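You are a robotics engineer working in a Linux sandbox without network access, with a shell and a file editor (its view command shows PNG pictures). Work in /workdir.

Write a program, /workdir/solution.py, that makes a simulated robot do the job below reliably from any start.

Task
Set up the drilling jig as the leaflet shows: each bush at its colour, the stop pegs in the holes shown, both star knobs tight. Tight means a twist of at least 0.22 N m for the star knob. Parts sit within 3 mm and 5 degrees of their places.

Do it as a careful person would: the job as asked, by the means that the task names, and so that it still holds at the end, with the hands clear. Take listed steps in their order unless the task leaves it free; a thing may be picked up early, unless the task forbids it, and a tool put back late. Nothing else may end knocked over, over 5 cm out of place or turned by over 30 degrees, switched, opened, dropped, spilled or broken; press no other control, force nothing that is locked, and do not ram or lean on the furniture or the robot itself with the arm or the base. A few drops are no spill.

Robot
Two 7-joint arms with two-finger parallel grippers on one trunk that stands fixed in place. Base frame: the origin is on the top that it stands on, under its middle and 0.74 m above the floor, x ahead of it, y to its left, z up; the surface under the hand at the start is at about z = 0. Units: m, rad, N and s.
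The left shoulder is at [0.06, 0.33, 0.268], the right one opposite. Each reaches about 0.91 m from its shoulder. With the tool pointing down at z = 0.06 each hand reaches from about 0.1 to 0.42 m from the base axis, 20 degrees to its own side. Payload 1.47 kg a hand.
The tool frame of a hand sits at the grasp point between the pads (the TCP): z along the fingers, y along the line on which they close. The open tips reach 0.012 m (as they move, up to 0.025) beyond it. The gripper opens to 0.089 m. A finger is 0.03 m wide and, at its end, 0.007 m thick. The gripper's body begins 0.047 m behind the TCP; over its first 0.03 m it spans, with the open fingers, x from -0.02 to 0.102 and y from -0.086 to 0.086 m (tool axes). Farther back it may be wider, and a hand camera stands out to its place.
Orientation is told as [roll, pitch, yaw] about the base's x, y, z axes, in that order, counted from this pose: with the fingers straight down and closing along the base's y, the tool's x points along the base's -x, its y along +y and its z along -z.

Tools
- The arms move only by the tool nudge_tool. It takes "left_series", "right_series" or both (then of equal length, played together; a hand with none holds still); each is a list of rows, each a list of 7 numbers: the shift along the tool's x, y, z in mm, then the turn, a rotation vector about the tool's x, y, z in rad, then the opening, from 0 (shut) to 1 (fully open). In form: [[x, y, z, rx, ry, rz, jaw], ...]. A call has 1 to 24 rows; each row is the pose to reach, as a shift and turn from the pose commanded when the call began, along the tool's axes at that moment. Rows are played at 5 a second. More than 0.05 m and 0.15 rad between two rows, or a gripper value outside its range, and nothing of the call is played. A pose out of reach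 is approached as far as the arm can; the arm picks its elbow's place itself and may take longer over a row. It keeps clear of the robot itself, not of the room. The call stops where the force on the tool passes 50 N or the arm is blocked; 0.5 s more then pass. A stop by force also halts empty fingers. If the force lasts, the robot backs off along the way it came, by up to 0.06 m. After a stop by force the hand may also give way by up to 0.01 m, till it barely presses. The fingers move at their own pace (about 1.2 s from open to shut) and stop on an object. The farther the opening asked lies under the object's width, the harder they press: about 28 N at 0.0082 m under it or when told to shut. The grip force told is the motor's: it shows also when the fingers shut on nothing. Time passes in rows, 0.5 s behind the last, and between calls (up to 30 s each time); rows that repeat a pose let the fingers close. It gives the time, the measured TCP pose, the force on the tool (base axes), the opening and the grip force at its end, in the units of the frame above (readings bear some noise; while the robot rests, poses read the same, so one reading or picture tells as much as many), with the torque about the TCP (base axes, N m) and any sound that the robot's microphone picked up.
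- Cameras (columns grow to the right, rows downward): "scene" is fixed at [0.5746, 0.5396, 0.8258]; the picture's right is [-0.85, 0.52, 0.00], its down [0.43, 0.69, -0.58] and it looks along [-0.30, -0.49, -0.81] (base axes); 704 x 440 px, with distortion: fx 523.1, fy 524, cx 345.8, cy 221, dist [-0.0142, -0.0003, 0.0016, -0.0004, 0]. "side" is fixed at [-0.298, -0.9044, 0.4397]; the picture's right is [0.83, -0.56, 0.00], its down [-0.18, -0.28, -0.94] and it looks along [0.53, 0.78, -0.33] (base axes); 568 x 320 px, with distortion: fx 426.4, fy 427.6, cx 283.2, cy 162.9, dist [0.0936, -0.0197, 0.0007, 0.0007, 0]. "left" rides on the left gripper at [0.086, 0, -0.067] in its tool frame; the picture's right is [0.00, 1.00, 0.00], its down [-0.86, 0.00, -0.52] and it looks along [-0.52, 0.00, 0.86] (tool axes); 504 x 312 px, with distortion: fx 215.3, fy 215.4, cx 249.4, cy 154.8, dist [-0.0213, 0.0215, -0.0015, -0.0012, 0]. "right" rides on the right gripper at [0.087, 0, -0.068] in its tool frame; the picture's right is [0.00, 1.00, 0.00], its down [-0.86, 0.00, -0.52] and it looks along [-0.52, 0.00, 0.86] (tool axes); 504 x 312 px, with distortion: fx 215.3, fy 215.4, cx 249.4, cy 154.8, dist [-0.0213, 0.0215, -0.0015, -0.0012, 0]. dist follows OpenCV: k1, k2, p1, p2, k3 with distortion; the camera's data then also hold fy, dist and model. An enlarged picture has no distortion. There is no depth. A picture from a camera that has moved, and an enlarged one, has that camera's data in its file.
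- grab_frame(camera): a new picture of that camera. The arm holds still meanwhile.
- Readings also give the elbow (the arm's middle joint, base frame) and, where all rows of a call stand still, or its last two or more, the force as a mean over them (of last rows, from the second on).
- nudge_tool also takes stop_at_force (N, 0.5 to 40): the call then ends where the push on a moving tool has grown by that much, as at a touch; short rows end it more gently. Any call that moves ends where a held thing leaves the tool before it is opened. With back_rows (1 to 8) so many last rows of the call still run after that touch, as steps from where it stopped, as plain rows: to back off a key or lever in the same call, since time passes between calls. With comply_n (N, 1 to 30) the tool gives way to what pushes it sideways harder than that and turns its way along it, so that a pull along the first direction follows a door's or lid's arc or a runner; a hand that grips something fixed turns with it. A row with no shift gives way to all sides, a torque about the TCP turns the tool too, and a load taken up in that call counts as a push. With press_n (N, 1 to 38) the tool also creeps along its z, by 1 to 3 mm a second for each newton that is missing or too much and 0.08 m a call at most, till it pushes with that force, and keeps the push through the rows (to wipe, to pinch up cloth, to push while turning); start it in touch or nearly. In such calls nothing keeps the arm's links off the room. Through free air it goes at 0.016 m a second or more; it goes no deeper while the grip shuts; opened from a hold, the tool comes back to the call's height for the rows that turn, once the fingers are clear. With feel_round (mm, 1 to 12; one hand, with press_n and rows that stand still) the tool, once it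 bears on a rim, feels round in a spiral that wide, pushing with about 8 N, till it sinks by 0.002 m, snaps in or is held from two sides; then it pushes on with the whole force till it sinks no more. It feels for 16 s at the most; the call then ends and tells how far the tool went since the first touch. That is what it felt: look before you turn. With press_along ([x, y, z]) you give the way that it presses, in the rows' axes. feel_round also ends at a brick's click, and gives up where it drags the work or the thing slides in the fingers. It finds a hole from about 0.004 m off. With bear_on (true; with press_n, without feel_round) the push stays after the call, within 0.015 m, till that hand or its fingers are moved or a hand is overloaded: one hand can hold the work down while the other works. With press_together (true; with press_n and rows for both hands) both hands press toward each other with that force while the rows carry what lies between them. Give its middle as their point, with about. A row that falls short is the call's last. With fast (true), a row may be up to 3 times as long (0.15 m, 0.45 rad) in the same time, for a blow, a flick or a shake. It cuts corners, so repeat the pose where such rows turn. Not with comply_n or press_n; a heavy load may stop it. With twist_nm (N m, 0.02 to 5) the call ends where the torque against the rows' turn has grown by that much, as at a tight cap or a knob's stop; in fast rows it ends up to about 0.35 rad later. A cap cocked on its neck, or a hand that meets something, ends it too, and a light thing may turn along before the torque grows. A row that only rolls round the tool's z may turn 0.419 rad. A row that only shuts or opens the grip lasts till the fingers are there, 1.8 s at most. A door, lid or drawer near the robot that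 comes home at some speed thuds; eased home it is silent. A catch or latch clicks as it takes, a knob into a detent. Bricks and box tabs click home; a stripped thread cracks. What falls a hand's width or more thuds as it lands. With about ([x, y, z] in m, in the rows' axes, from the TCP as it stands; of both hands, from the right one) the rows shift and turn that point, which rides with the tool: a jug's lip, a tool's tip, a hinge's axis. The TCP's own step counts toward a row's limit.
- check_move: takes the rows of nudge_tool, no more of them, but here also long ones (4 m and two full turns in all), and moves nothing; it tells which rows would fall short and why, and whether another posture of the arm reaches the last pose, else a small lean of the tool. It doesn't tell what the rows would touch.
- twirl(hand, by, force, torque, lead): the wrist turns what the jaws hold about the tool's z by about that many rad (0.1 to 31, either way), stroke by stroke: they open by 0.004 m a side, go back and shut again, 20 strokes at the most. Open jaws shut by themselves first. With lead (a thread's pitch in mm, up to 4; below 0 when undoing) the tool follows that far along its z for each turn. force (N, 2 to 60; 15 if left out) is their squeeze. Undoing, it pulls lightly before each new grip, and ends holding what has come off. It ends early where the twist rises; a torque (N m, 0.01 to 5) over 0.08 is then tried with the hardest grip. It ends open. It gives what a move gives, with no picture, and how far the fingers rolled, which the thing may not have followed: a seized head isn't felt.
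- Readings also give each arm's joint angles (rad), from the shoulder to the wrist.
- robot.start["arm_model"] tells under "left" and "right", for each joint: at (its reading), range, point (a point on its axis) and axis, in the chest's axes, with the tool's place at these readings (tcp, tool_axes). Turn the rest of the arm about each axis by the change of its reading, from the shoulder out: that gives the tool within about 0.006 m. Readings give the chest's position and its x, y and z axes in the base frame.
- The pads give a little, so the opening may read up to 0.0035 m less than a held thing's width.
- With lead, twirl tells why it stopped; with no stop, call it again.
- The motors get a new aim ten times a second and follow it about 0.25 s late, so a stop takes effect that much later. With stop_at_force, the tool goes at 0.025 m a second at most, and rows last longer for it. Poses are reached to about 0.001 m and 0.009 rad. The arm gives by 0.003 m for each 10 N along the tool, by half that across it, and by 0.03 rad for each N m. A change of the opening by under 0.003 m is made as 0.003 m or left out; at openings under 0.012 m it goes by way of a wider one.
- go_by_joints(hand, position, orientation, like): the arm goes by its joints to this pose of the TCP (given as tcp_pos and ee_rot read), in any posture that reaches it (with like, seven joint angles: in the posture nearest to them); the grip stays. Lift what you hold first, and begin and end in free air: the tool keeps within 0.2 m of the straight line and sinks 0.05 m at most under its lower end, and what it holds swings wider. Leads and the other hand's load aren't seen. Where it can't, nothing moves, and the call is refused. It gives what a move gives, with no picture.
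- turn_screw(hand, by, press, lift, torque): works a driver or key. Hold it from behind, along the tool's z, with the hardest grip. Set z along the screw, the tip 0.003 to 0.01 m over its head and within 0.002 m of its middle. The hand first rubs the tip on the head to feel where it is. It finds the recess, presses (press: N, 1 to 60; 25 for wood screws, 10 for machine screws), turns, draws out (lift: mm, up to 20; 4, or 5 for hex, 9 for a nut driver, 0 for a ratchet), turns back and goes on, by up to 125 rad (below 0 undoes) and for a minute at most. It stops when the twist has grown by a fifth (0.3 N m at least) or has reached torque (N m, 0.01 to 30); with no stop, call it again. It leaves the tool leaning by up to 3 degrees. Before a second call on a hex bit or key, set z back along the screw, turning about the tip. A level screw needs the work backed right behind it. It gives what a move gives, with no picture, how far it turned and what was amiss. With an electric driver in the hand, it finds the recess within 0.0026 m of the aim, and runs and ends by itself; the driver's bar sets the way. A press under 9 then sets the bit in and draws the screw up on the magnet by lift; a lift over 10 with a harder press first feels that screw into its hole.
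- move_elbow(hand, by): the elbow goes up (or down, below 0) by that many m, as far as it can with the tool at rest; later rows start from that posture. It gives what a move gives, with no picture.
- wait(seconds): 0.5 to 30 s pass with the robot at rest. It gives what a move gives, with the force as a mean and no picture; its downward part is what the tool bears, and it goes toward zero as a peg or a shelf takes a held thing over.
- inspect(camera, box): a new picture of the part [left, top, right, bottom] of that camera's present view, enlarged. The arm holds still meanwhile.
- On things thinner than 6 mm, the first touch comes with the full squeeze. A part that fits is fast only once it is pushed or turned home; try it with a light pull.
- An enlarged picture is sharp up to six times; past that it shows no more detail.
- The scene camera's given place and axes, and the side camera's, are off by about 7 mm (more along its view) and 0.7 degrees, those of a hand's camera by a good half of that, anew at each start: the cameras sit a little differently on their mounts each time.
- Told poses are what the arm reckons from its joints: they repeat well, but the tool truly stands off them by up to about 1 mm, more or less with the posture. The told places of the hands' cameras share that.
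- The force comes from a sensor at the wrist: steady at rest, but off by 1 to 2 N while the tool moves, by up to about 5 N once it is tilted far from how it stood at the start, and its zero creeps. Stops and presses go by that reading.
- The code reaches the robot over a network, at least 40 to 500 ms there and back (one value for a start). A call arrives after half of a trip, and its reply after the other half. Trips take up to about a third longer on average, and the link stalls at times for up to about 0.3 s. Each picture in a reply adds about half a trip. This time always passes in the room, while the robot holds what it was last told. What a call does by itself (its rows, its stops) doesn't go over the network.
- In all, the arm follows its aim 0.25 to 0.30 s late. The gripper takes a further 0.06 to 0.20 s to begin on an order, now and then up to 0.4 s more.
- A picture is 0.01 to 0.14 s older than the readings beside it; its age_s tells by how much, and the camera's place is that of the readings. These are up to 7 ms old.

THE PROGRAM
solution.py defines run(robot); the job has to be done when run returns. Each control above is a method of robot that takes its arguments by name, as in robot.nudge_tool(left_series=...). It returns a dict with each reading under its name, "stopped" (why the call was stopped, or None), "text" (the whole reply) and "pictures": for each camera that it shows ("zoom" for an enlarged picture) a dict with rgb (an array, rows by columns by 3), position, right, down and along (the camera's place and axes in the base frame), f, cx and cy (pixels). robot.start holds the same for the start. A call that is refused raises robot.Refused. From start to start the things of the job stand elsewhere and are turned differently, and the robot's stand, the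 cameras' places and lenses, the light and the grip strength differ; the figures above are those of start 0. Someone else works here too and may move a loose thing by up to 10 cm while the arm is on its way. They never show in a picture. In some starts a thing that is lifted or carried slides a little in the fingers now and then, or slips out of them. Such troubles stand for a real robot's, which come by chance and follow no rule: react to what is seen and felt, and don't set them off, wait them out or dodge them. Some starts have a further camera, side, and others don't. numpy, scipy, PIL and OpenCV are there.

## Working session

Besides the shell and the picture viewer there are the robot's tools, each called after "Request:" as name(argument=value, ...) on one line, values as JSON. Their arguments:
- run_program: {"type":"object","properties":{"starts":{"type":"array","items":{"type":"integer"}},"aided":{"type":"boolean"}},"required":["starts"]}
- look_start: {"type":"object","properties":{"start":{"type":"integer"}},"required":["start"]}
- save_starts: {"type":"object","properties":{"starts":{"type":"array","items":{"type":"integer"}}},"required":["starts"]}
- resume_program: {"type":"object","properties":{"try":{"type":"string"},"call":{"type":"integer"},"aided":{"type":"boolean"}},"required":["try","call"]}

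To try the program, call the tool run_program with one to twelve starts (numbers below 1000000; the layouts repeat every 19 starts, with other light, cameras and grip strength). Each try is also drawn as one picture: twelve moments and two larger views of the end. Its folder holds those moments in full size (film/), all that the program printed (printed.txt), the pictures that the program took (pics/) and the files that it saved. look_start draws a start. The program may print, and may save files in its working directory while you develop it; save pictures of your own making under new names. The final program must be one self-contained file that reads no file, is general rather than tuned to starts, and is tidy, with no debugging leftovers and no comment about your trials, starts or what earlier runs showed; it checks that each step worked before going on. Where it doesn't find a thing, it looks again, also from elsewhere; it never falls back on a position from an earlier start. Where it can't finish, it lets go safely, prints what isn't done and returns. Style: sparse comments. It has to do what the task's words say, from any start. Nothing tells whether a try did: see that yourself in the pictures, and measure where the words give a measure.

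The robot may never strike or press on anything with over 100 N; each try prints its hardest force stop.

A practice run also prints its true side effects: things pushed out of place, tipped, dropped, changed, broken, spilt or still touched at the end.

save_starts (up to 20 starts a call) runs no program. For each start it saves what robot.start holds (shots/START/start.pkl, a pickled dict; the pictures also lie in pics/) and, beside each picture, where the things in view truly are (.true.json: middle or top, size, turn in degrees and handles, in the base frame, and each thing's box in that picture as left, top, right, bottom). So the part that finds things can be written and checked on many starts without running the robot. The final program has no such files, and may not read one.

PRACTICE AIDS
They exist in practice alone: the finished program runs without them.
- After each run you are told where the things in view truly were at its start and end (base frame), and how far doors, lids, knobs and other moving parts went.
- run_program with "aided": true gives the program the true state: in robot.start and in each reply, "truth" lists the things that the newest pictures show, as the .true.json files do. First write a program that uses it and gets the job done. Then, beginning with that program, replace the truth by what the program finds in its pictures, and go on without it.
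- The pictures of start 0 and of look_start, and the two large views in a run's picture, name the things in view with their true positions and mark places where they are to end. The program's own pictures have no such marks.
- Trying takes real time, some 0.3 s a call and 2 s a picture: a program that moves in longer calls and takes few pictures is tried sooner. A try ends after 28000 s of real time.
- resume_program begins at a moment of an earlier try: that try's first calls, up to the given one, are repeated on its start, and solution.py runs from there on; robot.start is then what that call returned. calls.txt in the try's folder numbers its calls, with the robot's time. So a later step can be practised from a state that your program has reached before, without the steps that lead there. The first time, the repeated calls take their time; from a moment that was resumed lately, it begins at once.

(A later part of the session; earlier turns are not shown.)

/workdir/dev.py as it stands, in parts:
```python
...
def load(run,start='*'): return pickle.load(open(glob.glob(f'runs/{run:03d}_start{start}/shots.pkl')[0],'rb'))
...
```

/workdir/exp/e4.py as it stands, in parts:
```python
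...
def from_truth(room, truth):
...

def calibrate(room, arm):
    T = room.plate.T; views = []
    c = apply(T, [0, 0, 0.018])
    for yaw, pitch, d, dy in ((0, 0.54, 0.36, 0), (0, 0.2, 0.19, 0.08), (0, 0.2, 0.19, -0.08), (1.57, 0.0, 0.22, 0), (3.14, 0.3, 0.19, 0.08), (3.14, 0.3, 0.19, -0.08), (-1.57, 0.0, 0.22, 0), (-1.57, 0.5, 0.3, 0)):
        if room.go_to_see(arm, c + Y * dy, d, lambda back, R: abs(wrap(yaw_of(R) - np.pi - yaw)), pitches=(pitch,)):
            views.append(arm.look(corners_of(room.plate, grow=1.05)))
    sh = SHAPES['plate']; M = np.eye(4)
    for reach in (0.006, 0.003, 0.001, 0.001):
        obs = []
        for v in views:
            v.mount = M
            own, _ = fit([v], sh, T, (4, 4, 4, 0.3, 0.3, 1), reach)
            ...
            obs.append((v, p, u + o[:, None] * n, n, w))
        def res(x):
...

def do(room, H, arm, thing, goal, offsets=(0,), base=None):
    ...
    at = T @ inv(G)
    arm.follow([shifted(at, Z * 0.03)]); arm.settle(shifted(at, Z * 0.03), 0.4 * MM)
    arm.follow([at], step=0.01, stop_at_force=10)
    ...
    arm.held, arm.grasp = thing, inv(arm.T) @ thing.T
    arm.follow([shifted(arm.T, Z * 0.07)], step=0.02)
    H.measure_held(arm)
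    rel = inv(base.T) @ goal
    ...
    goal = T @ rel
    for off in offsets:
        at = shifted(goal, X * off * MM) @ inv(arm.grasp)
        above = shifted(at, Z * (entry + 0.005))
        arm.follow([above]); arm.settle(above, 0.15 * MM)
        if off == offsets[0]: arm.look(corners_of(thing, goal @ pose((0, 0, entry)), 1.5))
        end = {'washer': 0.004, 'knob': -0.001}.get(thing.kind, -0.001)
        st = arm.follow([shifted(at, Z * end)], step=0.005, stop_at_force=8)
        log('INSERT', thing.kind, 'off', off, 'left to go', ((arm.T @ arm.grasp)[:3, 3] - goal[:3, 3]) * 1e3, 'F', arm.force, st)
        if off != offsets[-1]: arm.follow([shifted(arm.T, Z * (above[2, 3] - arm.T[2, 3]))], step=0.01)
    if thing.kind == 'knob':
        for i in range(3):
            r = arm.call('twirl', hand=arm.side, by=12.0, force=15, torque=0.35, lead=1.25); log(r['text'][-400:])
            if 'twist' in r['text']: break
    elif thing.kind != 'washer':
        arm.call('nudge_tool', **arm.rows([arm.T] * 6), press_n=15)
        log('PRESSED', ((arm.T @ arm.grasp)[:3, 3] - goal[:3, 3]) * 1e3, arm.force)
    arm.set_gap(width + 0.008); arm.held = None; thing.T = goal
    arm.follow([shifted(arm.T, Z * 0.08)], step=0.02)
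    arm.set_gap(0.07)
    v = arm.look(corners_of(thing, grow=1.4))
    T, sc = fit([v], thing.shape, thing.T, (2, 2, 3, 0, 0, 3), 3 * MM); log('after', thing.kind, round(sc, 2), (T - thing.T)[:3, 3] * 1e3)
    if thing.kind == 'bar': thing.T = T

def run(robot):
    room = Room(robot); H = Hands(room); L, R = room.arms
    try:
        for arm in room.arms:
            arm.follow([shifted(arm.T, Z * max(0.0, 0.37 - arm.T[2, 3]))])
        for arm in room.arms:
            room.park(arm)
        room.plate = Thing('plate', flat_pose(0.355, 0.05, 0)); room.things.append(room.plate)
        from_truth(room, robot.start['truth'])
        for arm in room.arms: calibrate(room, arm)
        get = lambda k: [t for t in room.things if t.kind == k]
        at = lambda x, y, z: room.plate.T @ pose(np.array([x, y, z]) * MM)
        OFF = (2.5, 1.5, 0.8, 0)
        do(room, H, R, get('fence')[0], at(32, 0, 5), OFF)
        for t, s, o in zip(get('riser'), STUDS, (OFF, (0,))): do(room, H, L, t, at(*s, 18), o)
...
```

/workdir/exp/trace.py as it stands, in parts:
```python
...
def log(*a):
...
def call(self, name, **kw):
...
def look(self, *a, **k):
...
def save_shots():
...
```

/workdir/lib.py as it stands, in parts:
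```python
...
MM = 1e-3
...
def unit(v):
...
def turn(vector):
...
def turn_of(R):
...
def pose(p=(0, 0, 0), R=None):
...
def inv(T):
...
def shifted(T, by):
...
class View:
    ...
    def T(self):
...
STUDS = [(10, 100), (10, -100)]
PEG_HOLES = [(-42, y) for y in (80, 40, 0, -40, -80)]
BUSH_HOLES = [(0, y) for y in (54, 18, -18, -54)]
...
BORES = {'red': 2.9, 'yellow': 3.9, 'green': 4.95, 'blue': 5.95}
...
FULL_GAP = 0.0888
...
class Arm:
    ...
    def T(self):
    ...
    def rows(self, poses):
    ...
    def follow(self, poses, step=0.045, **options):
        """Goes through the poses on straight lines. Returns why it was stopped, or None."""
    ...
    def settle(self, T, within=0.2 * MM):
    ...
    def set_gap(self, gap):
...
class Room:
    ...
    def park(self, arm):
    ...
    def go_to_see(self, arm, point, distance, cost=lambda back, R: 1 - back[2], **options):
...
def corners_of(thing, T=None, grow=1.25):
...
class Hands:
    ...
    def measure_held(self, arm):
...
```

```bash
cd /workdir && python3 - <<'E'
s=open('exp/e4.py').read()
a=s.index("    for off in offsets:"); b=s.index("    arm.set_gap(width + 0.008); arm.held = None")
new='''    for off in offsets:
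        at = shifted(goal, unit([RNG.normal(), RNG.normal(), 0]) * off * MM) @ inv(arm.grasp)
        above = shifted(at, Z * (entry + 0.004))
        arm.follow([above])
        log('ABOVE', thing.kind, off, ((arm.T @ arm.grasp)[:3, 3] - goal[:3, 3]) * 1e3, np.degrees(turn_of((arm.T @ arm.grasp)[:3, :3] @ goal[:3, :3].T)))
        if thing.kind == 'knob':
            r = arm.call('nudge_tool', **arm.rows([arm.T] * 4), press_n=8, feel_round=VAR['feel'])
        else:
            r = arm.call('nudge_tool', **arm.rows([arm.T] * 4), press_n=VAR['press'] if thing.kind != 'washer' else 8, feel_round=VAR['feel'])
        left = ((arm.T @ arm.grasp)[:3, 3] - goal[:3, 3]) * 1e3
        log('INSERT', thing.kind, 'off', off, 'left to go', left, 'F', arm.force, r['stopped'], [k for k in r if not k.startswith(('left', 'right', 'chest'))])
        arm.look(corners_of(thing, arm.T @ arm.grasp, 1.5)); log('TRUTH', true_of(arm, goal))
        if off != offsets[-1] or left[2] > 2.5 and thing.kind != 'knob':
            arm.follow([shifted(arm.T, Z * (above[2, 3] - arm.T[2, 3]))], step=0.01, stop_at_force=30)
            H.measure_held(arm)
            if off == offsets[-1]:
                at = goal @ inv(arm.grasp)
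                arm.follow([shifted(at, Z * (entry + 0.004))])
                r = arm.call('nudge_tool', **arm.rows([arm.T] * 4), press_n=30, feel_round=VAR['feel'])
                log('INSERT again', thing.kind, ((arm.T @ arm.grasp)[:3, 3] - goal[:3, 3]) * 1e3, 'F', arm.force)
    if thing.kind == 'knob':
        if VAR['own']:
            z0 = arm.T[2, 3]; centre = arm.T.copy()
            for stroke in range(12):
                arm.set_gap(0.048)
                back = 2 * np.pi / 3 if stroke == 0 else 4 * np.pi / 3
                arm.follow([arm.T @ pose(R=turn(-Z * back / 2)), arm.T @ pose(R=turn(-Z * back))]) if 0 else arm.call('nudge_tool', **{arm.side + '_series': [[0, 0, 0, 0, 0, -back * (i + 1) / 12, arm.opening / FULL_GAP] for i in range(12)]})
                arm.set_gap(0.0)
                by = 4 * np.pi / 3
                r = arm.call('nudge_tool', **{arm.side + '_series': [[0, 0, 1.25 * by * (i + 1) / 12 / 2 / np.pi, 0, 0, by * (i + 1) / 12, 0] for i in range(12)]}, twist_nm=0.3)
                log('stroke', stroke, (arm.T[2, 3] - z0) * 1e3, arm.state[arm.side + '_ft_torque'], r['stopped'])
                if r['stopped']: break
        else:
            for i in range(3):
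                r = arm.call('twirl', hand=arm.side, by=31.0 if i == 0 else 14.0, force=15, torque=0.35, lead=1.25); log('TW', r['stopped'], {k: v for k, v in r.items() if not k.startswith(('left', 'right', 'chest', 'text', 'pictures'))})
                if 'twist' in r['text']: break
'''
s=s[:a]+new+s[b:]
s=s.replace("arm.follow([shifted(at, Z * 0.03)]); arm.settle(shifted(at, Z * 0.03), 0.4 * MM)","arm.follow([shifted(at, Z * 0.03)])")
s=s.replace("    arm.follow([shifted(arm.T, Z * 0.07)], step=0.02)\n","    arm.follow([shifted(arm.T, Z * 0.004)]); log('LIFT F', thing.kind, arm.force)\n    arm.follow([shifted(arm.T, Z * 0.07)], step=0.02)\n")
s=s.replace("    if thing.kind == 'bar': thing.T = T","    log('TRUTH', true_of(arm, goal))\n    if thing.kind == 'bar': thing.T = T")
s=s.replace("def calibrate","""RNG = np.random.default_rng(1); VAR = {}
def true_of(arm, goal):
    return [(t['name'], t['centre'], t['tilt'], t['foot_top_z']) for t in arm.state.get('truth', []) if np.hypot(*(np.array(t['centre'][:2]) - goal[:2, 3])) < 0.02]

def calibrate""")
a=s.index("        OFF = ")
s=s[:a]+'''        k = int(robot.start['pictures']['left']['f'] * 1000) % 2
        VAR.update(feel=(4, 3)[k], press=(20, 12)[k], own=k); log(VAR)
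        OFF = (2.0, 0)
        do(room, H, R, get('fence')[0], at(32, 0, 5), OFF)
        for t, s, o in zip(get('riser'), STUDS, (OFF, (0,))): do(room, H, L, t, at(*s, 18), o)
        bar = get('bar')[0]
        do(room, H, L, bar, at(10, 0, 48), (1.5, 0))
        room.go_to_see(L, np.array([0.40, 0.42, 0.02]), 0.3); L.look()
        if not get('washer'): from_truth(room, [t for t in L.state['truth'] if t['name'] == 'wide washer'])
        log([t for t in L.state['truth'] if 'washer' in t['name']])
        for t, s, o in zip(get('washer'), STUDS, ((1.5,), (0,))): do(room, H, L, t, at(*s, 62), o)
        for c, h, o in zip(BORES, BUSH_HOLES, (OFF, (0,), (1,), (0,))): do(room, H, R, get(c)[0], bar.T @ pose(np.array([*h, 0.5]) * MM), o, bar)
        for t, s, o in zip(get('peg'), PEG_HOLES[1:], (OFF, (0,))): do(room, H, R, t, at(*s, 4), o)
        for t, s, o in zip(get('knob'), STUDS[::-1], ((0,), (1.5,))): do(room, H, R, t, at(*s, 64.5), o)
        room.park(R)
    finally:
        save_shots()
'''
open('exp/e5.py','w').write(s)
import pickle
S=pickle.load(open('/workdir/runs/009_start4/shots.pkl','rb'))
for s in S:
    for t in s['truth']:
        if 'washer' in t['name']: print(s['call'],t)
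E
./mk exp/trace.py exp/e5.py; cat shots/4/pics/*scene*.true.json | python3 -c "import json,sys; [print(t) for t in json.load(sys.stdin)]" | cut -c1-200
```

```text
6 {'name': 'wide washer', 'centre': [0.288, 0.333, 0.023], 'size': [0.024, 0.024, 0.002], 'yaw': -107.0, 'tilt': 0, 'foot_top_z': [0.022, 0.025]}
6 {'name': 'wide washer', 'centre': [0.275, 0.287, 0.023], 'size': [0.024, 0.024, 0.002], 'yaw': -107.0, 'tilt': 0, 'foot_top_z': [0.022, 0.025]}
8 {'name': 'wide washer', 'centre': [0.288, 0.333, 0.023], 'size': [0.024, 0.024, 0.002], 'yaw': -107.0, 'tilt': 0, 'foot_top_z': [0.022, 0.025]}
8 {'name': 'wide washer', 'centre': [0.275, 0.287, 0.023], 'size': [0.024, 0.024, 0.002], 'yaw': -107.0, 'tilt': 0, 'foot_top_z': [0.022, 0.025]}
8 {'name': 'washer holder', 'centre': [0.282, 0.31, 0.013], 'size': [0.09, 0.04, 0.026], 'yaw': -107.0, 'tilt': 0, 'foot_top_z': [0.0, 0.027]}
10 {'name': 'wide washer', 'centre': [0.288, 0.333, 0.023], 'size': [0.024, 0.024, 0.002], 'yaw': -107.0, 'tilt': 0, 'foot_top_z': [0.022, 0.025]}
10 {'name': 'wide washer', 'centre': [0.275, 0.287, 0.023], 'size': [0.024, 0.024, 0.002], 'yaw': -107.0, 'tilt': 0, 'foot_top_z': [0.022, 0.025]}
12 {'name': 'wide washer', 'centre': [0.288, 0.333, 0.023], 'size': [0.024, 0.024, 0.002], 'yaw': -107.0, 'tilt': 0, 'foot_top_z': [0.022, 0.025]}
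12 {'name': 'wide washer', 'centre': [0.275, 0.287, 0.023], 'size': [0.024, 0.024, 0.002], 'yaw': -107.0, 'tilt': 0, 'foot_top_z': [0.022, 0.025]}
14 {'name': 'wide washer', 'centre': [0.288, 0.333, 0.023], 'size': [0.024, 0.024, 0.002], 'yaw': -107.0, 'tilt': 0, 'foot_top_z': [0.022, 0.025]}
14 {'name': 'wide washer', 'centre': [0.275, 0.287, 0.023], 'size': [0.024, 0.024, 0.002], 'yaw': -107.0, 'tilt': 0, 'foot_top_z': [0.022, 0.025]}
14 {'name': 'washer holder', 'centre': [0.282, 0.31, 0.013], 'size': [0.09, 0.04, 0.026], 'yaw': -107.0, 'tilt': 0, 'foot_top_z': [0.0, 0.027]}
16 {'name': 'wide washer', 'centre': [0.288, 0.333, 0.023], 'size': [0.024, 0.024, 0.002], 'yaw': -107.0, 'tilt': 0, 'foot_top_z': [0.022, 0.025]}
16 {'name': 'wide washer', 'centre': [0.275, 0.287, 0.023], 'size': [0.024, 0.024, 0.002], 'yaw': -107.0, 'tilt': 0, 'foot_top_z': [0.022, 0.025]}
18 {'name': 'wide washer', 'centre': [0.288, 0.333, 0.023], 'size': [0.024, 0.024, 0.002], 'yaw': -107.0, 'tilt': 0, 'foot_top_z': [0.022, 0.025]}
18 {'name': 'wide washer', 'centre': [0.275, 0.287, 0.023], 'size': [0.024, 0.024, 0.002], 'yaw': -107.0, 'tilt': 0, 'foot_top_z': [0.022, 0.025]}
20 {'name': 'wide washer', 'centre': [0.288, 0.333, 0.023], 'size': [0.024, 0.024, 0.002], 'yaw': -107.0, 'tilt': 0, 'foot_top_z': [0.022, 0.025]}
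20 {'name': 'wide washer', 'centre': [0.275, 0.287, 0.023], 'size': [0.024, 0.024, 0.002], 'yaw': -107.0, 'tilt': 0, 'foot_top_z': [0.022, 0.025]}
23 {'name': 'wide washer', 'centre': [0.288, 0.333, 0.023], 'size': [0.024, 0.024, 0.002], 'yaw': -107.0, 'tilt': 0, 'foot_top_z': [0.022, 0.025]}
23 {'name': 'wide washer', 'centre': [0.275, 0.287, 0.023], 'size': [0.024, 0.024, 0.002], 'yaw': -107.0, 'tilt': 0, 'foot_top_z': [0.022, 0.025]}
25 {'name': 'wide washer', 'centre': [0.288, 0.333, 0.023], 'size': [0.024, 0.024, 0.002], 'yaw': -107.0, 'tilt': 0, 'foot_top_z': [0.022, 0.025]}
25 {'name': 'wide washer', 'centre': [0.275, 0.287, 0.023], 'size': [0.024, 0.024, 0.002], 'yaw': -107.0, 'tilt': 0, 'foot_top_z': [0.022, 0.025]}
25 {'name': 'washer holder', 'centre': [0.282, 0.31, 0.013], 'size': [0.09, 0.04, 0.026], 'yaw': -107.0, 'tilt': 0, 'foot_top_z': [0.0, 0.027]}
27 {'name': 'wide washer', 'centre': [0.288, 0.333, 0.023], 'size': [0.024, 0.024, 0.002], 'yaw': -107.0, 'tilt': 0, 'foot_top_z': [0.022, 0.025]}
27 {'name': 'wide washer', 'centre': [0.275, 0.287, 0.023], 'size': [0.024, 0.024, 0.002], 'yaw': -107.0, 'tilt': 0, 'foot_top_z': [0.022, 0.025]}
29 {'name': 'wide washer', 'centre': [0.288, 0.333, 0.023], 'size': [0.024, 0.024, 0.002], 'yaw': -107.0, 'tilt': 0, 'foot_top_z': [0.022, 0.025]}
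29 {'name': 'wide washer', 'centre': [0.275, 0.287, 0.023], 'size': [0.024, 0.024, 0.002], 'yaw': -107.0, 'tilt': 0, 'foot_top_z': [0.022, 0.025]}
31 {'name': 'wide washer', 'centre': [0.288, 0.333, 0.023], 'size': [0.024, 0.024, 0.002], 'yaw': -107.0, 'tilt': 0, 'foot_top_z': [0.022, 0.025]}
31 {'name': 'wide washer', 'centre': [0.275, 0.287, 0.023], 'size': [0.024, 0.024, 0.002], 'yaw': -107.0, 'tilt': 0, 'foot_top_z': [0.022, 0.025]}
31 {'name': 'washer holder', 'centre': [0.282, 0.31, 0.013], 'size': [0.09, 0.04, 0.026], 'yaw': -107.0, 'tilt': 0, 'foot_top_z': [0.0, 0.027]}
33 {'name': 'wide washer', 'centre': [0.288, 0.333, 0.023], 'size': [0.024, 0.024, 0.002], 'yaw': -107.0, 'tilt': 0, 'foot_top_z': [0.022, 0.025]}
33 {'name': 'wide washer', 'centre': [0.275, 0.287, 0.023], 'size': [0.024, 0.024, 0.002], 'yaw': -107.0, 'tilt': 0, 'foot_top_z': [0.022, 0.025]}
35 {'name': 'wide washer', 'centre': [0.288, 0.333, 0.023], 'size': [0.024, 0.024, 0.002], 'yaw': -107.0, 'tilt': 0, 'foot_top_z': [0.022, 0.025]}
35 {'name': 'wide washer', 'centre': [0.275, 0.287, 0.023], 'size': [0.024, 0.024, 0.002], 'yaw': -107.0, 'tilt': 0, 'foot_top_z': [0.022, 0.025]}
38 {'name': 'wide washer', 'centre': [0.288, 0.333, 0.023], 'size': [0.024, 0.024, 0.002], 'yaw': -107.0, 'tilt': 0, 'foot_top_z': [0.022, 0.025]}
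38 {'name': 'wide washer', 'centre': [0.275, 0.287, 0.023], 'size': [0.024, 0.024, 0.002], 'yaw': -107.0, 'tilt': 0, 'foot_top_z': [0.022, 0.025]}
41 {'name': 'wide washer', 'centre': [0.288, 0.333, 0.023], 'size': [0.024, 0.024, 0.002], 'yaw': -107.0, 'tilt': 0, 'foot_top_z': [0.022, 0.025]}
41 {'name': 'wide washer', 'centre': [0.275, 0.287, 0.023], 'size': [0.024, 0.024, 0.002], 'yaw': -107.0, 'tilt': 0, 'foot_top_z': [0.022, 0.025]}
50 {'name': 'wide washer', 'centre': [0.288, 0.333, 0.023], 'size': [0.024, 0.024, 0.002], 'yaw': -107.0, 'tilt': 0, 'foot_top_z': [0.022, 0.025]}
50 {'name': 'wide washer', 'centre': [0.275, 0.287, 0.023], 'size': [0.024, 0.024, 0.002], 'yaw': -107.0, 'tilt': 0, 'foot_top_z': [0.022, 0.025]}
52 {'name': 'wide washer', 'centre': [0.288, 0.333, 0.023], 'size': [0.024, 0.024, 0.002], 'yaw': -107.0, 'tilt': 0, 'foot_top_z': [0.022, 0.025]}
52 {'name': 'wide washer', 'centre': [0.275, 0.287, 0.023], 'size': [0.024, 0.024, 0.002], 'yaw': -107.0, 'tilt': 0, 'foot_top_z': [0.022, 0.025]}
53 {'name': 'wide washer', 'centre': [0.288, 0.333, 0.023], 'size': [0.024, 0.024, 0.002], 'yaw': -107.0, 'tilt': 0, 'foot_top_z': [0.022, 0.025]}
53 {'name': 'wide washer', 'centre': [0.275, 0.287, 0.023], 'size': [0.024, 0.024, 0.002], 'yaw': -107.0, 'tilt': 0, 'foot_top_z': [0.022, 0.025]}
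59 {'name': 'wide washer', 'centre': [0.288, 0.333, 0.023], 'size': [0.024, 0.024, 0.002], 'yaw': -107.0, 'tilt': 0, 'foot_top_z': [0.022, 0.025]}
59 {'name': 'wide washer', 'centre': [0.275, 0.287, 0.023], 'size': [0.024, 0.024, 0.002], 'yaw': -107.0, 'tilt': 0, 'foot_top_z': [0.022, 0.025]}
86 {'name': 'wide washer', 'centre': [0.288, 0.333, 0.023], 'size': [0.024, 0.024, 0.002], 'yaw': -107.0, 'tilt': 0, 'foot_top_z': [0.022, 0.025]}
86 {'name': 'wide washer', 'centre': [0.275, 0.287, 0.023], 'size': [0.024, 0.024, 0.002], 'yaw': -107.0, 'tilt': 0, 'foot_top_z': [0.022, 0.025]}
91 {'name': 'wide washer', 'centre': [0.288, 0.333, 0.023], 'size': [0.024, 0.024, 0.002], 'yaw': -107.0, 'tilt': 0, 'foot_top_z': [0.022, 0.025]}
91 {'name': 'wide washer', 'centre': [0.275, 0.287, 0.023], 'size': [0.024, 0.024, 0.002], 'yaw': -107.0, 'tilt': 0, 'foot_top_z': [0.022, 0.025]}
91 {'name': 'washer holder', 'centre': [0.282, 0.31, 0.013], 'size': [0.09, 0.04, 0.026], 'yaw': -107.0, 'tilt': 0, 'foot_top_z': [0.0, 0.027]}
100 {'name': 'wide washer', 'centre': [0.288, 0.333, 0.023], 'size': [0.024, 0.024, 0.002], 'yaw': -107.0, 'tilt': 0, 'foot_top_z': [0.022, 0.025]}
100 {'name': 'wide washer', 'centre': [0.275, 0.287, 0.023], 'size': [0.024, 0.024, 0.002], 'yaw': -107.0, 'tilt': 0, 'foot_top_z': [0.022, 0.025]}
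100 {'name': 'washer holder', 'centre': [0.282, 0.31, 0.013], 'size': [0.09, 0.04, 0.026], 'yaw': -107.0, 'tilt': 0, 'foot_top_z': [0.0, 0.027]}
104 {'name': 'wide washer', 'centre': [0.288, 0.333, 0.023], 'size': [0.024, 0.024, 0.002], 'yaw': -107.0, 'tilt': 0, 'foot_top_z': [0.022, 0.025]}
104 {'name': 'wide washer', 'centre': [0.275, 0.287, 0.023], 'size': [0.024, 0.024, 0.002], 'yaw': -107.0, 'tilt': 0, 'foot_top_z': [0.022, 0.025]}
104 {'name': 'washer holder', 'centre': [0.282, 0.31, 0.013], 'size': [0.09, 0.04, 0.026], 'yaw': -107.0, 'tilt': 0, 'foot_top_z': [0.0, 0.027]}
105 {'name': 'wide washer', 'centre': [0.288, 0.333, 0.023], 'size': [0.024, 0.024, 0.002], 'yaw': -107.0, 'tilt': 0, 'foot_top_z': [0.022, 0.025]}
105 {'name': 'wide washer', 'centre': [0.275, 0.287, 0.023], 'size': [0.024, 0.024, 0.002], 'yaw': -107.0, 'tilt': 0, 'foot_top_z': [0.022, 0.025]}
105 {'name': 'washer holder', 'centre': [0.282, 0.31, 0.013], 'size': [0.09, 0.04, 0.026], 'yaw': -107.0, 'tilt': 0, 'foot_top_z': [0.0, 0.027]}
111 {'name': 'wide washer', 'centre': [0.288, 0.333, 0.023], 'size': [0.024, 0.024, 0.002], 'yaw': -107.0, 'tilt': 0, 'foot_top_z': [0.022, 0.025]}
111 {'name': 'wide washer', 'centre': [0.275, 0.287, 0.023], 'size': [0.024, 0.024, 0.002], 'yaw': -107.0, 'tilt': 0, 'foot_top_z': [0.022, 0.025]}
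111 {'name': 'washer holder', 'centre': [0.282, 0.31, 0.013], 'size': [0.09, 0.04, 0.026], 'yaw': -107.0, 'tilt': 0, 'foot_top_z': [0.0, 0.027]}
138 {'name': 'wide washer', 'centre': [0.288, 0.333, 0.023], 'size': [0.024, 0.024, 0.002], 'yaw': -107.0, 'tilt': 0, 'foot_top_z': [0.022, 0.025]}
138 {'name': 'wide washer', 'centre': [0.275, 0.287, 0.023], 'size': [0.024, 0.024, 0.002], 'yaw': -107.0, 'tilt': 0, 'foot_top_z': [0.022, 0.025]}
138 {'name': 'washer holder', 'centre': [0.282, 0.31, 0.013], 'size': [0.09, 0.04, 0.026], 'yaw': -107.0, 'tilt': 0, 'foot_top_z': [0.0, 0.027]}
142 {'name': 'wide washer', 'centre': [0.288, 0.333, 0.023], 'size': [0.024, 0.024, 0.002], 'yaw': -107.0, 'tilt': 0, 'foot_top_z': [0.022, 0.025]}
142 {'name': 'wide washer', 'centre': [0.275, 0.287, 0.023], 'size': [0.024, 0.024, 0.002], 'yaw': -107.0, 'tilt': 0, 'foot_top_z': [0.022, 0.025]}
142 {'name': 'washer holder', 'centre': [0.282, 0.31, 0.013], 'size': [0.09, 0.04, 0.026], 'yaw': -107.0, 'tilt': 0, 'foot_top_z': [0.0, 0.027]}
151 {'name': 'wide washer', 'centre': [0.288, 0.333, 0.023], 'size': [0.024, 0.024, 0.002], 'yaw': -107.0, 'tilt': 0, 'foot_top_z': [0.022, 0.025]}
151 {'name': 'wide washer', 'centre': [0.275, 0.287, 0.023], 'size': [0.024, 0.024, 0.002], 'yaw': -107.0, 'tilt': 0, 'foot_top_z': [0.022, 0.025]}
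151 {'name': 'washer holder', 'centre': [0.282, 0.31, 0.013], 'size': [0.09, 0.04, 0.026], 'yaw': -107.0, 'tilt': 0, 'foot_top_z': [0.0, 0.027]}
155 {'name': 'wide washer', 'centre': [0.288, 0.333, 0.023], 'size': [0.024, 0.024, 0.002], 'yaw': -107.0, 'tilt': 0, 'foot_top_z': [0.022, 0.025]}
155 {'name': 'wide washer', 'centre': [0.275, 0.287, 0.023], 'size': [0.024, 0.024, 0.002], 'yaw': -107.0, 'tilt': 0, 'foot_top_z': [0.022, 0.025]}
156 {'name': 'wide washer', 'centre': [0.288, 0.333, 0.023], 'size': [0.024, 0.024, 0.002], 'yaw': -107.0, 'tilt': 0, 'foot_top_z': [0.022, 0.025]}
156 {'name': 'wide washer', 'centre': [0.275, 0.287, 0.023], 'size': [0.024, 0.024, 0.002], 'yaw': -107.0, 'tilt': 0, 'foot_top_z': [0.022, 0.025]}
162 {'name': 'wide washer', 'centre': [0.288, 0.333, 0.023], 'size': [0.024, 0.024, 0.002], 'yaw': -107.0, 'tilt': 0, 'foot_top_z': [0.022, 0.025]}
162 {'name': 'wide washer', 'centre': [0.275, 0.287, 0.023], 'size': [0.024, 0.024, 0.002], 'yaw': -107.0, 'tilt': 0, 'foot_top_z': [0.022, 0.025]}
168 {'name': 'wide washer', 'centre': [0.288, 0.333, 0.023], 'size': [0.024, 0.024, 0.002], 'yaw': -107.0, 'tilt': 0, 'foot_top_z': [0.022, 0.025]}
168 {'name': 'wide washer', 'centre': [0.275, 0.287, 0.023], 'size': [0.024, 0.024, 0.002], 'yaw': -107.0, 'tilt': 0, 'foot_top_z': [0.022, 0.025]}
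171 {'name': 'wide washer', 'centre': [0.288, 0.333, 0.023], 'size': [0.024, 0.024, 0.002], 'yaw': -107.0, 'tilt': 0, 'foot_top_z': [0.022, 0.025]}
171 {'name': 'wide washer', 'centre': [0.275, 0.287, 0.023], 'size': [0.024, 0.024, 0.002], 'yaw': -107.0, 'tilt': 0, 'foot_top_z': [0.022, 0.025]}
171 {'name': 'washer holder', 'centre': [0.282, 0.31, 0.013], 'size': [0.09, 0.04, 0.026], 'yaw': -107.0, 'tilt': 0, 'foot_top_z': [0.0, 0.027]}
177 {'name': 'wide washer', 'centre': [0.288, 0.333, 0.023], 'size': [0.024, 0.024, 0.002], 'yaw': -107.0, 'tilt': 0, 'foot_top_z': [0.022, 0.025]}
177 {'name': 'wide washer', 'centre': [0.275, 0.287, 0.023], 'size': [0.024, 0.024, 0.002], 'yaw': -107.0, 'tilt': 0, 'foot_top_z': [0.022, 0.025]}
177 {'name': 'washer holder', 'centre': [0.282, 0.31, 0.013], 'size': [0.09, 0.04, 0.026], 'yaw': -107.0, 'tilt': 0, 'foot_top_z': [0.0, 0.027]}
179 {'name': 'wide washer', 'centre': [0.288, 0.333, 0.023], 'size': [0.024, 0.024, 0.002], 'yaw': -107.0, 'tilt': 0, 'foot_top_z': [0.022, 0.025]}
179 {'name': 'wide washer', 'centre': [0.275, 0.287, 0.023], 'size': [0.024, 0.024, 0.002], 'yaw': -107.0, 'tilt': 0, 'foot_top_z': [0.022, 0.025]}
180 {'name': 'wide washer', 'centre': [0.288, 0.333, 0.023], 'size': [0.024, 0.024, 0.002], 'yaw': -107.0, 'tilt': 0, 'foot_top_z': [0.022, 0.025]}
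180 {'name': 'wide washer', 'centre': [0.275, 0.287, 0.023], 'size': [0.024, 0.024, 0.002], 'yaw': -107.0, 'tilt': 0, 'foot_top_z': [0.022, 0.025]}
186 {'name': 'wide washer', 'centre': [0.288, 0.333, 0.023], 'size': [0.024, 0.024, 0.002], 'yaw': -107.0, 'tilt': 0, 'foot_top_z': [0.022, 0.025]}
186 {'name': 'wide washer', 'centre': [0.275, 0.287, 0.023], 'size': [0.024, 0.024, 0.002], 'yaw': -107.0, 'tilt': 0, 'foot_top_z': [0.022, 0.025]}
213 {'name': 'wide washer', 'centre': [0.288, 0.333, 0.023], 'size': [0.024, 0.024, 0.002], 'yaw': -107.0, 'tilt': 0, 'foot_top_z': [0.022, 0.025]}
213 {'name': 'wide washer', 'centre': [0.275, 0.287, 0.023], 'size': [0.024, 0.024, 0.002], 'yaw': -107.0, 'tilt': 0, 'foot_top_z': [0.022, 0.025]}
218 {'name': 'wide washer', 'centre': [0.288, 0.333, 0.023], 'size': [0.024, 0.024, 0.002], 'yaw': -107.0, 'tilt': 0, 'foot_top_z': [0.022, 0.025]}
218 {'name': 'wide washer', 'centre': [0.275, 0.287, 0.023], 'size': [0.024, 0.024, 0.002], 'yaw': -107.0, 'tilt': 0, 'foot_top_z': [0.022, 0.025]}
227 {'name': 'wide washer', 'centre': [0.288, 0.333, 0.023], 'size': [0.024, 0.024, 0.002], 'yaw': -107.0, 'tilt': 0, 'foot_top_z': [0.022, 0.025]}
227 {'name': 'wide washer', 'centre': [0.275, 0.287, 0.023], 'size': [0.024, 0.024, 0.002], 'yaw': -107.0, 'tilt': 0, 'foot_top_z': [0.022, 0.025]}
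231 {'name': 'wide washer', 'centre': [0.288, 0.333, 0.023], 'size': [0.024, 0.024, 0.002], 'yaw': -107.0, 'tilt': 0, 'foot_top_z': [0.022, 0.025]}
231 {'name': 'wide washer', 'centre': [0.275, 0.287, 0.023], 'size': [0.024, 0.024, 0.002], 'yaw': -107.0, 'tilt': 0, 'foot_top_z': [0.022, 0.025]}
231 {'name': 'washer holder', 'centre': [0.282, 0.31, 0.013], 'size': [0.09, 0.04, 0.026], 'yaw': -107.0, 'tilt': 0, 'foot_top_z': [0.0, 0.027]}
232 {'name': 'wide washer', 'centre': [0.288, 0.333, 0.023], 'size': [0.024, 0.024, 0.002], 'yaw': -107.0, 'tilt': 0, 'foot_top_z': [0.022, 0.025]}
232 {'name': 'wide washer', 'centre': [0.275, 0.287, 0.023], 'size': [0.024, 0.024, 0.002], 'yaw': -107.0, 'tilt': 0, 'foot_top_z': [0.022, 0.025]}
< truncated 83 characters >0.026], 'yaw': -107.0, 'tilt': 0, 'foot_top_z': [0.0, 0.027]}
238 {'name': 'wide washer', 'centre': [0.288, 0.333, 0.023], 'size': [0.024, 0.024, 0.002], 'yaw': -107.0, 'tilt': 0, 'foot_top_z': [0.022, 0.025]}
238 {'name': 'wide washer', 'centre': [0.275, 0.287, 0.023], 'size': [0.024, 0.024, 0.002], 'yaw': -107.0, 'tilt': 0, 'foot_top_z': [0.022, 0.025]}
238 {'name': 'washer holder', 'centre': [0.282, 0.31, 0.013], 'size': [0.09, 0.04, 0.026], 'yaw': -107.0, 'tilt': 0, 'foot_top_z': [0.0, 0.027]}
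253 {'name': 'wide washer', 'centre': [0.288, 0.333, 0.023], 'size': [0.024, 0.024, 0.002], 'yaw': -107.0, 'tilt': 0, 'foot_top_z': [0.022, 0.025]}
253 {'name': 'wide washer', 'centre': [0.275, 0.287, 0.023], 'size': [0.024, 0.024, 0.002], 'yaw': -107.0, 'tilt': 0, 'foot_top_z': [0.022, 0.025]}
253 {'name': 'washer holder', 'centre': [0.282, 0.31, 0.013], 'size': [0.09, 0.04, 0.026], 'yaw': -107.0, 'tilt': 0, 'foot_top_z': [0.0, 0.027]}
257 {'name': 'wide washer', 'centre': [0.288, 0.333, 0.023], 'size': [0.024, 0.024, 0.002], 'yaw': -107.0, 'tilt': 0, 'foot_top_z': [0.022, 0.025]}
257 {'name': 'wide washer', 'centre': [0.275, 0.287, 0.023], 'size': [0.024, 0.024, 0.002], 'yaw': -107.0, 'tilt': 0, 'foot_top_z': [0.022, 0.025]}
266 {'name': 'wide washer', 'centre': [0.288, 0.333, 0.023], 'size': [0.024, 0.024, 0.002], 'yaw': -107.0, 'tilt': 0, 'foot_top_z': [0.022, 0.025]}
266 {'name': 'wide washer', 'centre': [0.275, 0.287, 0.023], 'size': [0.024, 0.024, 0.002], 'yaw': -107.0, 'tilt': 0, 'foot_top_z': [0.022, 0.025]}
270 {'name': 'wide washer', 'centre': [0.288, 0.333, 0.023], 'size': [0.024, 0.024, 0.002], 'yaw': -107.0, 'tilt': 0, 'foot_top_z': [0.022, 0.025]}
270 {'name': 'wide washer', 'centre': [0.275, 0.287, 0.023], 'size': [0.024, 0.024, 0.002], 'yaw': -107.0, 'tilt': 0, 'foot_top_z': [0.022, 0.025]}
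271 {'name': 'wide washer', 'centre': [0.288, 0.333, 0.023], 'size': [0.024, 0.024, 0.002], 'yaw': -107.0, 'tilt': 0, 'foot_top_z': [0.022, 0.025]}
271 {'name': 'wide washer', 'centre': [0.275, 0.287, 0.023], 'size': [0.024, 0.024, 0.002], 'yaw': -107.0, 'tilt': 0, 'foot_top_z': [0.022, 0.025]}
277 {'name': 'wide washer', 'centre': [0.288, 0.333, 0.023], 'size': [0.024, 0.024, 0.002], 'yaw': -107.0, 'tilt': 0, 'foot_top_z': [0.022, 0.025]}
277 {'name': 'wide washer', 'centre': [0.275, 0.287, 0.023], 'size': [0.024, 0.024, 0.002], 'yaw': -107.0, 'tilt': 0, 'foot_top_z': [0.022, 0.025]}
285 {'name': 'wide washer', 'centre': [0.288, 0.333, 0.023], 'size': [0.024, 0.024, 0.002], 'yaw': -107.0, 'tilt': 0, 'foot_top_z': [0.022, 0.025]}
285 {'name': 'wide washer', 'centre': [0.275, 0.287, 0.023], 'size': [0.024, 0.024, 0.002], 'yaw': -107.0, 'tilt': 0, 'foot_top_z': [0.022, 0.025]}
291 {'name': 'wide washer', 'centre': [0.288, 0.333, 0.023], 'size': [0.024, 0.024, 0.002], 'yaw': -107.0, 'tilt': 0, 'foot_top_z': [0.022, 0.025]}
291 {'name': 'wide washer', 'centre': [0.275, 0.287, 0.023], 'size': [0.024, 0.024, 0.002], 'yaw': -107.0, 'tilt': 0, 'foot_top_z': [0.022, 0.025]}
300 {'name': 'wide washer', 'centre': [0.288, 0.333, 0.023], 'size': [0.024, 0.024, 0.002], 'yaw': -107.0, 'tilt': 0, 'foot_top_z': [0.022, 0.025]}
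300 {'name': 'wide washer', 'centre': [0.275, 0.287, 0.023], 'size': [0.024, 0.024, 0.002], 'yaw': -107.0, 'tilt': 0, 'foot_top_z': [0.022, 0.025]}
305 {'name': 'wide washer', 'centre': [0.288, 0.333, 0.023], 'size': [0.024, 0.024, 0.002], 'yaw': -107.0, 'tilt': 0, 'foot_top_z': [0.022, 0.025]}
305 {'name': 'wide washer', 'centre': [0.275, 0.287, 0.023], 'size': [0.024, 0.024, 0.002], 'yaw': -107.0, 'tilt': 0, 'foot_top_z': [0.022, 0.025]}
306 {'name': 'wide washer', 'centre': [0.288, 0.333, 0.023], 'size': [0.024, 0.024, 0.002], 'yaw': -107.0, 'tilt': 0, 'foot_top_z': [0.022, 0.025]}
306 {'name': 'wide washer', 'centre': [0.275, 0.287, 0.023], 'size': [0.024, 0.024, 0.002], 'yaw': -107.0, 'tilt': 0, 'foot_top_z': [0.022, 0.025]}
312 {'name': 'wide washer', 'centre': [0.288, 0.333, 0.023], 'size': [0.024, 0.024, 0.002], 'yaw': -107.0, 'tilt': 0, 'foot_top_z': [0.022, 0.025]}
312 {'name': 'wide washer', 'centre': [0.275, 0.287, 0.023], 'size': [0.024, 0.024, 0.002], 'yaw': -107.0, 'tilt': 0, 'foot_top_z': [0.022, 0.025]}
312 {'name': 'washer holder', 'centre': [0.282, 0.31, 0.013], 'size': [0.09, 0.04, 0.026], 'yaw': -107.0, 'tilt': 0, 'foot_top_z': [0.0, 0.027]}
339 {'name': 'wide washer', 'centre': [0.288, 0.333, 0.023], 'size': [0.024, 0.024, 0.002], 'yaw': -107.0, 'tilt': 0, 'foot_top_z': [0.022, 0.025]}
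339 {'name': 'wide washer', 'centre': [0.275, 0.287, 0.023], 'size': [0.024, 0.024, 0.002], 'yaw': -107.0, 'tilt': 0, 'foot_top_z': [0.022, 0.025]}
339 {'name': 'washer holder', 'centre': [0.282, 0.31, 0.013], 'size': [0.09, 0.04, 0.026], 'yaw': -107.0, 'tilt': 0, 'foot_top_z': [0.0, 0.027]}
342 {'name': 'wide washer', 'centre': [0.288, 0.333, 0.023], 'size': [0.024, 0.024, 0.002], 'yaw': -107.0, 'tilt': 0, 'foot_top_z': [0.022, 0.025]}
342 {'name': 'wide washer', 'centre': [0.275, 0.287, 0.023], 'size': [0.024, 0.024, 0.002], 'yaw': -107.0, 'tilt': 0, 'foot_top_z': [0.022, 0.025]}
351 {'name': 'wide washer', 'centre': [0.288, 0.333, 0.023], 'size': [0.024, 0.024, 0.002], 'yaw': -107.0, 'tilt': 0, 'foot_top_z': [0.022, 0.025]}
351 {'name': 'wide washer', 'centre': [0.275, 0.287, 0.023], 'size': [0.024, 0.024, 0.002], 'yaw': -107.0, 'tilt': 0, 'foot_top_z': [0.022, 0.025]}
355 {'name': 'wide washer', 'centre': [0.288, 0.333, 0.023], 'size': [0.024, 0.024, 0.002], 'yaw': -107.0, 'tilt': 0, 'foot_top_z': [0.022, 0.025]}
355 {'name': 'wide washer', 'centre': [0.275, 0.287, 0.023], 'size': [0.024, 0.024, 0.002], 'yaw': -107.0, 'tilt': 0, 'foot_top_z': [0.022, 0.025]}
356 {'name': 'wide washer', 'centre': [0.288, 0.333, 0.023], 'size': [0.024, 0.024, 0.002], 'yaw': -107.0, 'tilt': 0, 'foot_top_z': [0.022, 0.025]}
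356 {'name': 'wide washer', 'centre': [0.275, 0.287, 0.023], 'size': [0.024, 0.024, 0.002], 'yaw': -107.0, 'tilt': 0, 'foot_top_z': [0.022, 0.025]}
362 {'name': 'wide washer', 'centre': [0.288, 0.333, 0.023], 'size': [0.024, 0.024, 0.002], 'yaw': -107.0, 'tilt': 0, 'foot_top_z': [0.022, 0.025]}
362 {'name': 'wide washer', 'centre': [0.275, 0.287, 0.023], 'size': [0.024, 0.024, 0.002], 'yaw': -107.0, 'tilt': 0, 'foot_top_z': [0.022, 0.025]}
368 {'name': 'wide washer', 'centre': [0.288, 0.333, 0.023], 'size': [0.024, 0.024, 0.002], 'yaw': -107.0, 'tilt': 0, 'foot_top_z': [0.022, 0.025]}
368 {'name': 'wide washer', 'centre': [0.275, 0.287, 0.023], 'size': [0.024, 0.024, 0.002], 'yaw': -107.0, 'tilt': 0, 'foot_top_z': [0.022, 0.025]}
371 {'name': 'wide washer', 'centre': [0.288, 0.333, 0.023], 'size': [0.024, 0.024, 0.002], 'yaw': -107.0, 'tilt': 0, 'foot_top_z': [0.022, 0.025]}
371 {'name': 'wide washer', 'centre': [0.275, 0.287, 0.023], 'size': [0.024, 0.024, 0.002], 'yaw': -107.0, 'tilt': 0, 'foot_top_z': [0.022, 0.025]}
380 {'name': 'wide washer', 'centre': [0.288, 0.333, 0.023], 'size': [0.024, 0.024, 0.002], 'yaw': -107.0, 'tilt': 0, 'foot_top_z': [0.022, 0.025]}
380 {'name': 'wide washer', 'centre': [0.275, 0.287, 0.023], 'size': [0.024, 0.024, 0.002], 'yaw': -107.0, 'tilt': 0, 'foot_top_z': [0.022, 0.025]}
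384 {'name': 'wide washer', 'centre': [0.288, 0.333, 0.023], 'size': [0.024, 0.024, 0.002], 'yaw': -107.0, 'tilt': 0, 'foot_top_z': [0.022, 0.025]}
384 {'name': 'wide washer', 'centre': [0.275, 0.287, 0.023], 'size': [0.024, 0.024, 0.002], 'yaw': -107.0, 'tilt': 0, 'foot_top_z': [0.022, 0.025]}
385 {'name': 'wide washer', 'centre': [0.288, 0.333, 0.023], 'size': [0.024, 0.024, 0.002], 'yaw': -107.0, 'tilt': 0, 'foot_top_z': [0.022, 0.025]}
385 {'name': 'wide washer', 'centre': [0.275, 0.287, 0.023], 'size': [0.024, 0.024, 0.002], 'yaw': -107.0, 'tilt': 0, 'foot_top_z': [0.022, 0.025]}
391 {'name': 'wide washer', 'centre': [0.288, 0.333, 0.023], 'size': [0.024, 0.024, 0.002], 'yaw': -107.0, 'tilt': 0, 'foot_top_z': [0.022, 0.025]}
391 {'name': 'wide washer', 'centre': [0.275, 0.287, 0.023], 'size': [0.024, 0.024, 0.002], 'yaw': -107.0, 'tilt': 0, 'foot_top_z': [0.022, 0.025]}
397 {'name': 'wide washer', 'centre': [0.288, 0.333, 0.023], 'size': [0.024, 0.024, 0.002], 'yaw': -107.0, 'tilt': 0, 'foot_top_z': [0.022, 0.025]}
397 {'name': 'wide washer', 'centre': [0.275, 0.287, 0.023], 'size': [0.024, 0.024, 0.002], 'yaw': -107.0, 'tilt': 0, 'foot_top_z': [0.022, 0.025]}
400 {'name': 'wide washer', 'centre': [0.288, 0.333, 0.023], 'size': [0.024, 0.024, 0.002], 'yaw': -107.0, 'tilt': 0, 'foot_top_z': [0.022, 0.025]}
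400 {'name': 'wide washer', 'centre': [0.275, 0.287, 0.023], 'size': [0.024, 0.024, 0.002], 'yaw': -107.0, 'tilt': 0, 'foot_top_z': [0.022, 0.025]}
409 {'name': 'wide washer', 'centre': [0.288, 0.333, 0.023], 'size': [0.024, 0.024, 0.002], 'yaw': -107.0, 'tilt': 0, 'foot_top_z': [0.022, 0.025]}
409 {'name': 'wide washer', 'centre': [0.275, 0.287, 0.023], 'size': [0.024, 0.024, 0.002], 'yaw': -107.0, 'tilt': 0, 'foot_top_z': [0.022, 0.025]}
414 {'name': 'wide washer', 'centre': [0.288, 0.333, 0.023], 'size': [0.024, 0.024, 0.002], 'yaw': -107.0, 'tilt': 0, 'foot_top_z': [0.022, 0.025]}
414 {'name': 'wide washer', 'centre': [0.275, 0.287, 0.023], 'size': [0.024, 0.024, 0.002], 'yaw': -107.0, 'tilt': 0, 'foot_top_z': [0.022, 0.025]}
415 {'name': 'wide washer', 'centre': [0.288, 0.333, 0.023], 'size': [0.024, 0.024, 0.002], 'yaw': -107.0, 'tilt': 0, 'foot_top_z': [0.022, 0.025]}
415 {'name': 'wide washer', 'centre': [0.275, 0.287, 0.023], 'size': [0.024, 0.024, 0.002], 'yaw': -107.0, 'tilt': 0, 'foot_top_z': [0.022, 0.025]}
421 {'name': 'wide washer', 'centre': [0.288, 0.333, 0.023], 'size': [0.024, 0.024, 0.002], 'yaw': -107.0, 'tilt': 0, 'foot_top_z': [0.022, 0.025]}
421 {'name': 'wide washer', 'centre': [0.275, 0.287, 0.023], 'size': [0.024, 0.024, 0.002], 'yaw': -107.0, 'tilt': 0, 'foot_top_z': [0.022, 0.025]}
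427 {'name': 'wide washer', 'centre': [0.288, 0.333, 0.023], 'size': [0.024, 0.024, 0.002], 'yaw': -107.0, 'tilt': 0, 'foot_top_z': [0.022, 0.025]}
427 {'name': 'wide washer', 'centre': [0.275, 0.287, 0.023], 'size': [0.024, 0.024, 0.002], 'yaw': -107.0, 'tilt': 0, 'foot_top_z': [0.022, 0.025]}
433 {'name': 'wide washer', 'centre': [0.288, 0.333, 0.023], 'size': [0.024, 0.024, 0.002], 'yaw': -107.0, 'tilt': 0, 'foot_top_z': [0.022, 0.025]}
433 {'name': 'wide washer', 'centre': [0.275, 0.287, 0.023], 'size': [0.024, 0.024, 0.002], 'yaw': -107.0, 'tilt': 0, 'foot_top_z': [0.022, 0.025]}
441 {'name': 'wide washer', 'centre': [0.288, 0.333, 0.023], 'size': [0.024, 0.024, 0.002], 'yaw': -107.0, 'tilt': 0, 'foot_top_z': [0.022, 0.025]}
441 {'name': 'wide washer', 'centre': [0.275, 0.287, 0.023], 'size': [0.024, 0.024, 0.002], 'yaw': -107.0, 'tilt': 0, 'foot_top_z': [0.022, 0.025]}
446 {'name': 'wide washer', 'centre': [0.288, 0.333, 0.023], 'size': [0.024, 0.024, 0.002], 'yaw': -107.0, 'tilt': 0, 'foot_top_z': [0.022, 0.025]}
446 {'name': 'wide washer', 'centre': [0.275, 0.287, 0.023], 'size': [0.024, 0.024, 0.002], 'yaw': -107.0, 'tilt': 0, 'foot_top_z': [0.022, 0.025]}
446 {'name': 'washer holder', 'centre': [0.282, 0.31, 0.013], 'size': [0.09, 0.04, 0.026], 'yaw': -107.0, 'tilt': 0, 'foot_top_z': [0.0, 0.027]}
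447 {'name': 'wide washer', 'centre': [0.288, 0.333, 0.023], 'size': [0.024, 0.024, 0.002], 'yaw': -107.0, 'tilt': 0, 'foot_top_z': [0.022, 0.025]}
447 {'name': 'wide washer', 'centre': [0.275, 0.287, 0.023], 'size': [0.024, 0.024, 0.002], 'yaw': -107.0, 'tilt': 0, 'foot_top_z': [0.022, 0.025]}
447 {'name': 'washer holder', 'centre': [0.282, 0.31, 0.013], 'size': [0.09, 0.04, 0.026], 'yaw': -107.0, 'tilt': 0, 'foot_top_z': [0.0, 0.027]}
453 {'name': 'wide washer', 'centre': [0.288, 0.333, 0.023], 'size': [0.024, 0.024, 0.002], 'yaw': -107.0, 'tilt': 0, 'foot_top_z': [0.022, 0.025]}
453 {'name': 'wide washer', 'centre': [0.275, 0.287, 0.023], 'size': [0.024, 0.024, 0.002], 'yaw': -107.0, 'tilt': 0, 'foot_top_z': [0.022, 0.025]}
453 {'name': 'washer holder', 'centre': [0.282, 0.31, 0.013], 'size': [0.09, 0.04, 0.026], 'yaw': -107.0, 'tilt': 0, 'foot_top_z': [0.0, 0.027]}
480 {'name': 'wide washer', 'centre': [0.288, 0.333, 0.023], 'size': [0.024, 0.024, 0.002], 'yaw': -107.0, 'tilt': 0, 'foot_top_z': [0.022, 0.025]}
480 {'name': 'wide washer', 'centre': [0.275, 0.287, 0.023], 'size': [0.024, 0.024, 0.002], 'yaw': -107.0, 'tilt': 0, 'foot_top_z': [0.022, 0.025]}
480 {'name': 'washer holder', 'centre': [0.282, 0.31, 0.013], 'size': [0.09, 0.04, 0.026], 'yaw': -107.0, 'tilt': 0, 'foot_top_z': [0.0, 0.027]}
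486 {'name': 'wide washer', 'centre': [0.288, 0.333, 0.023], 'size': [0.024, 0.024, 0.002], 'yaw': -107.0, 'tilt': 0, 'foot_top_z': [0.022, 0.025]}
486 {'name': 'wide washer', 'centre': [0.275, 0.287, 0.023], 'size': [0.024, 0.024, 0.002], 'yaw': -107.0, 'tilt': 0, 'foot_top_z': [0.022, 0.025]}
495 {'name': 'wide washer', 'centre': [0.288, 0.333, 0.023], 'size': [0.024, 0.024, 0.002], 'yaw': -107.0, 'tilt': 0, 'foot_top_z': [0.022, 0.025]}
495 {'name': 'wide washer', 'centre': [0.275, 0.287, 0.023], 'size': [0.024, 0.024, 0.002], 'yaw': -107.0, 'tilt': 0, 'foot_top_z': [0.022, 0.025]}
500 {'name': 'wide washer', 'centre': [0.288, 0.333, 0.023], 'size': [0.024, 0.024, 0.002], 'yaw': -107.0, 'tilt': 0, 'foot_top_z': [0.022, 0.025]}
500 {'name': 'wide washer', 'centre': [0.275, 0.287, 0.023], 'size': [0.024, 0.024, 0.002], 'yaw': -107.0, 'tilt': 0, 'foot_top_z': [0.022, 0.025]}
500 {'name': 'washer holder', 'centre': [0.282, 0.31, 0.013], 'size': [0.09, 0.04, 0.026], 'yaw': -107.0, 'tilt': 0, 'foot_top_z': [0.0, 0.027]}
501 {'name': 'wide washer', 'centre': [0.288, 0.333, 0.023], 'size': [0.024, 0.024, 0.002], 'yaw': -107.0, 'tilt': 0, 'foot_top_z': [0.022, 0.025]}
501 {'name': 'wide washer', 'centre': [0.275, 0.287, 0.023], 'size': [0.024, 0.024, 0.002], 'yaw': -107.0, 'tilt': 0, 'foot_top_z': [0.022, 0.025]}
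501 {'name': 'washer holder', 'centre': [0.282, 0.31, 0.013], 'size': [0.09, 0.04, 0.026], 'yaw': -107.0, 'tilt': 0, 'foot_top_z': [0.0, 0.027]}
507 {'name': 'wide washer', 'centre': [0.288, 0.333, 0.023], 'size': [0.024, 0.024, 0.002], 'yaw': -107.0, 'tilt': 0, 'foot_top_z': [0.022, 0.025]}
507 {'name': 'wide washer', 'centre': [0.275, 0.287, 0.023], 'size': [0.024, 0.024, 0.002], 'yaw': -107.0, 'tilt': 0, 'foot_top_z': [0.022, 0.025]}
507 {'name': 'washer holder', 'centre': [0.282, 0.31, 0.013], 'size': [0.09, 0.04, 0.026], 'yaw': -107.0, 'tilt': 0, 'foot_top_z': [0.0, 0.027]}
513 {'name': 'wide washer', 'centre': [0.288, 0.333, 0.023], 'size': [0.024, 0.024, 0.002], 'yaw': -107.0, 'tilt': 0, 'foot_top_z': [0.022, 0.025]}
513 {'name': 'wide washer', 'centre': [0.275, 0.287, 0.023], 'size': [0.024, 0.024, 0.002], 'yaw': -107.0, 'tilt': 0, 'foot_top_z': [0.022, 0.025]}
513 {'name': 'washer holder', 'centre': [0.282, 0.31, 0.013], 'size': [0.09, 0.04, 0.026], 'yaw': -107.0, 'tilt': 0, 'foot_top_z': [0.0, 0.027]}
1036 solution.py
time_s
things
```

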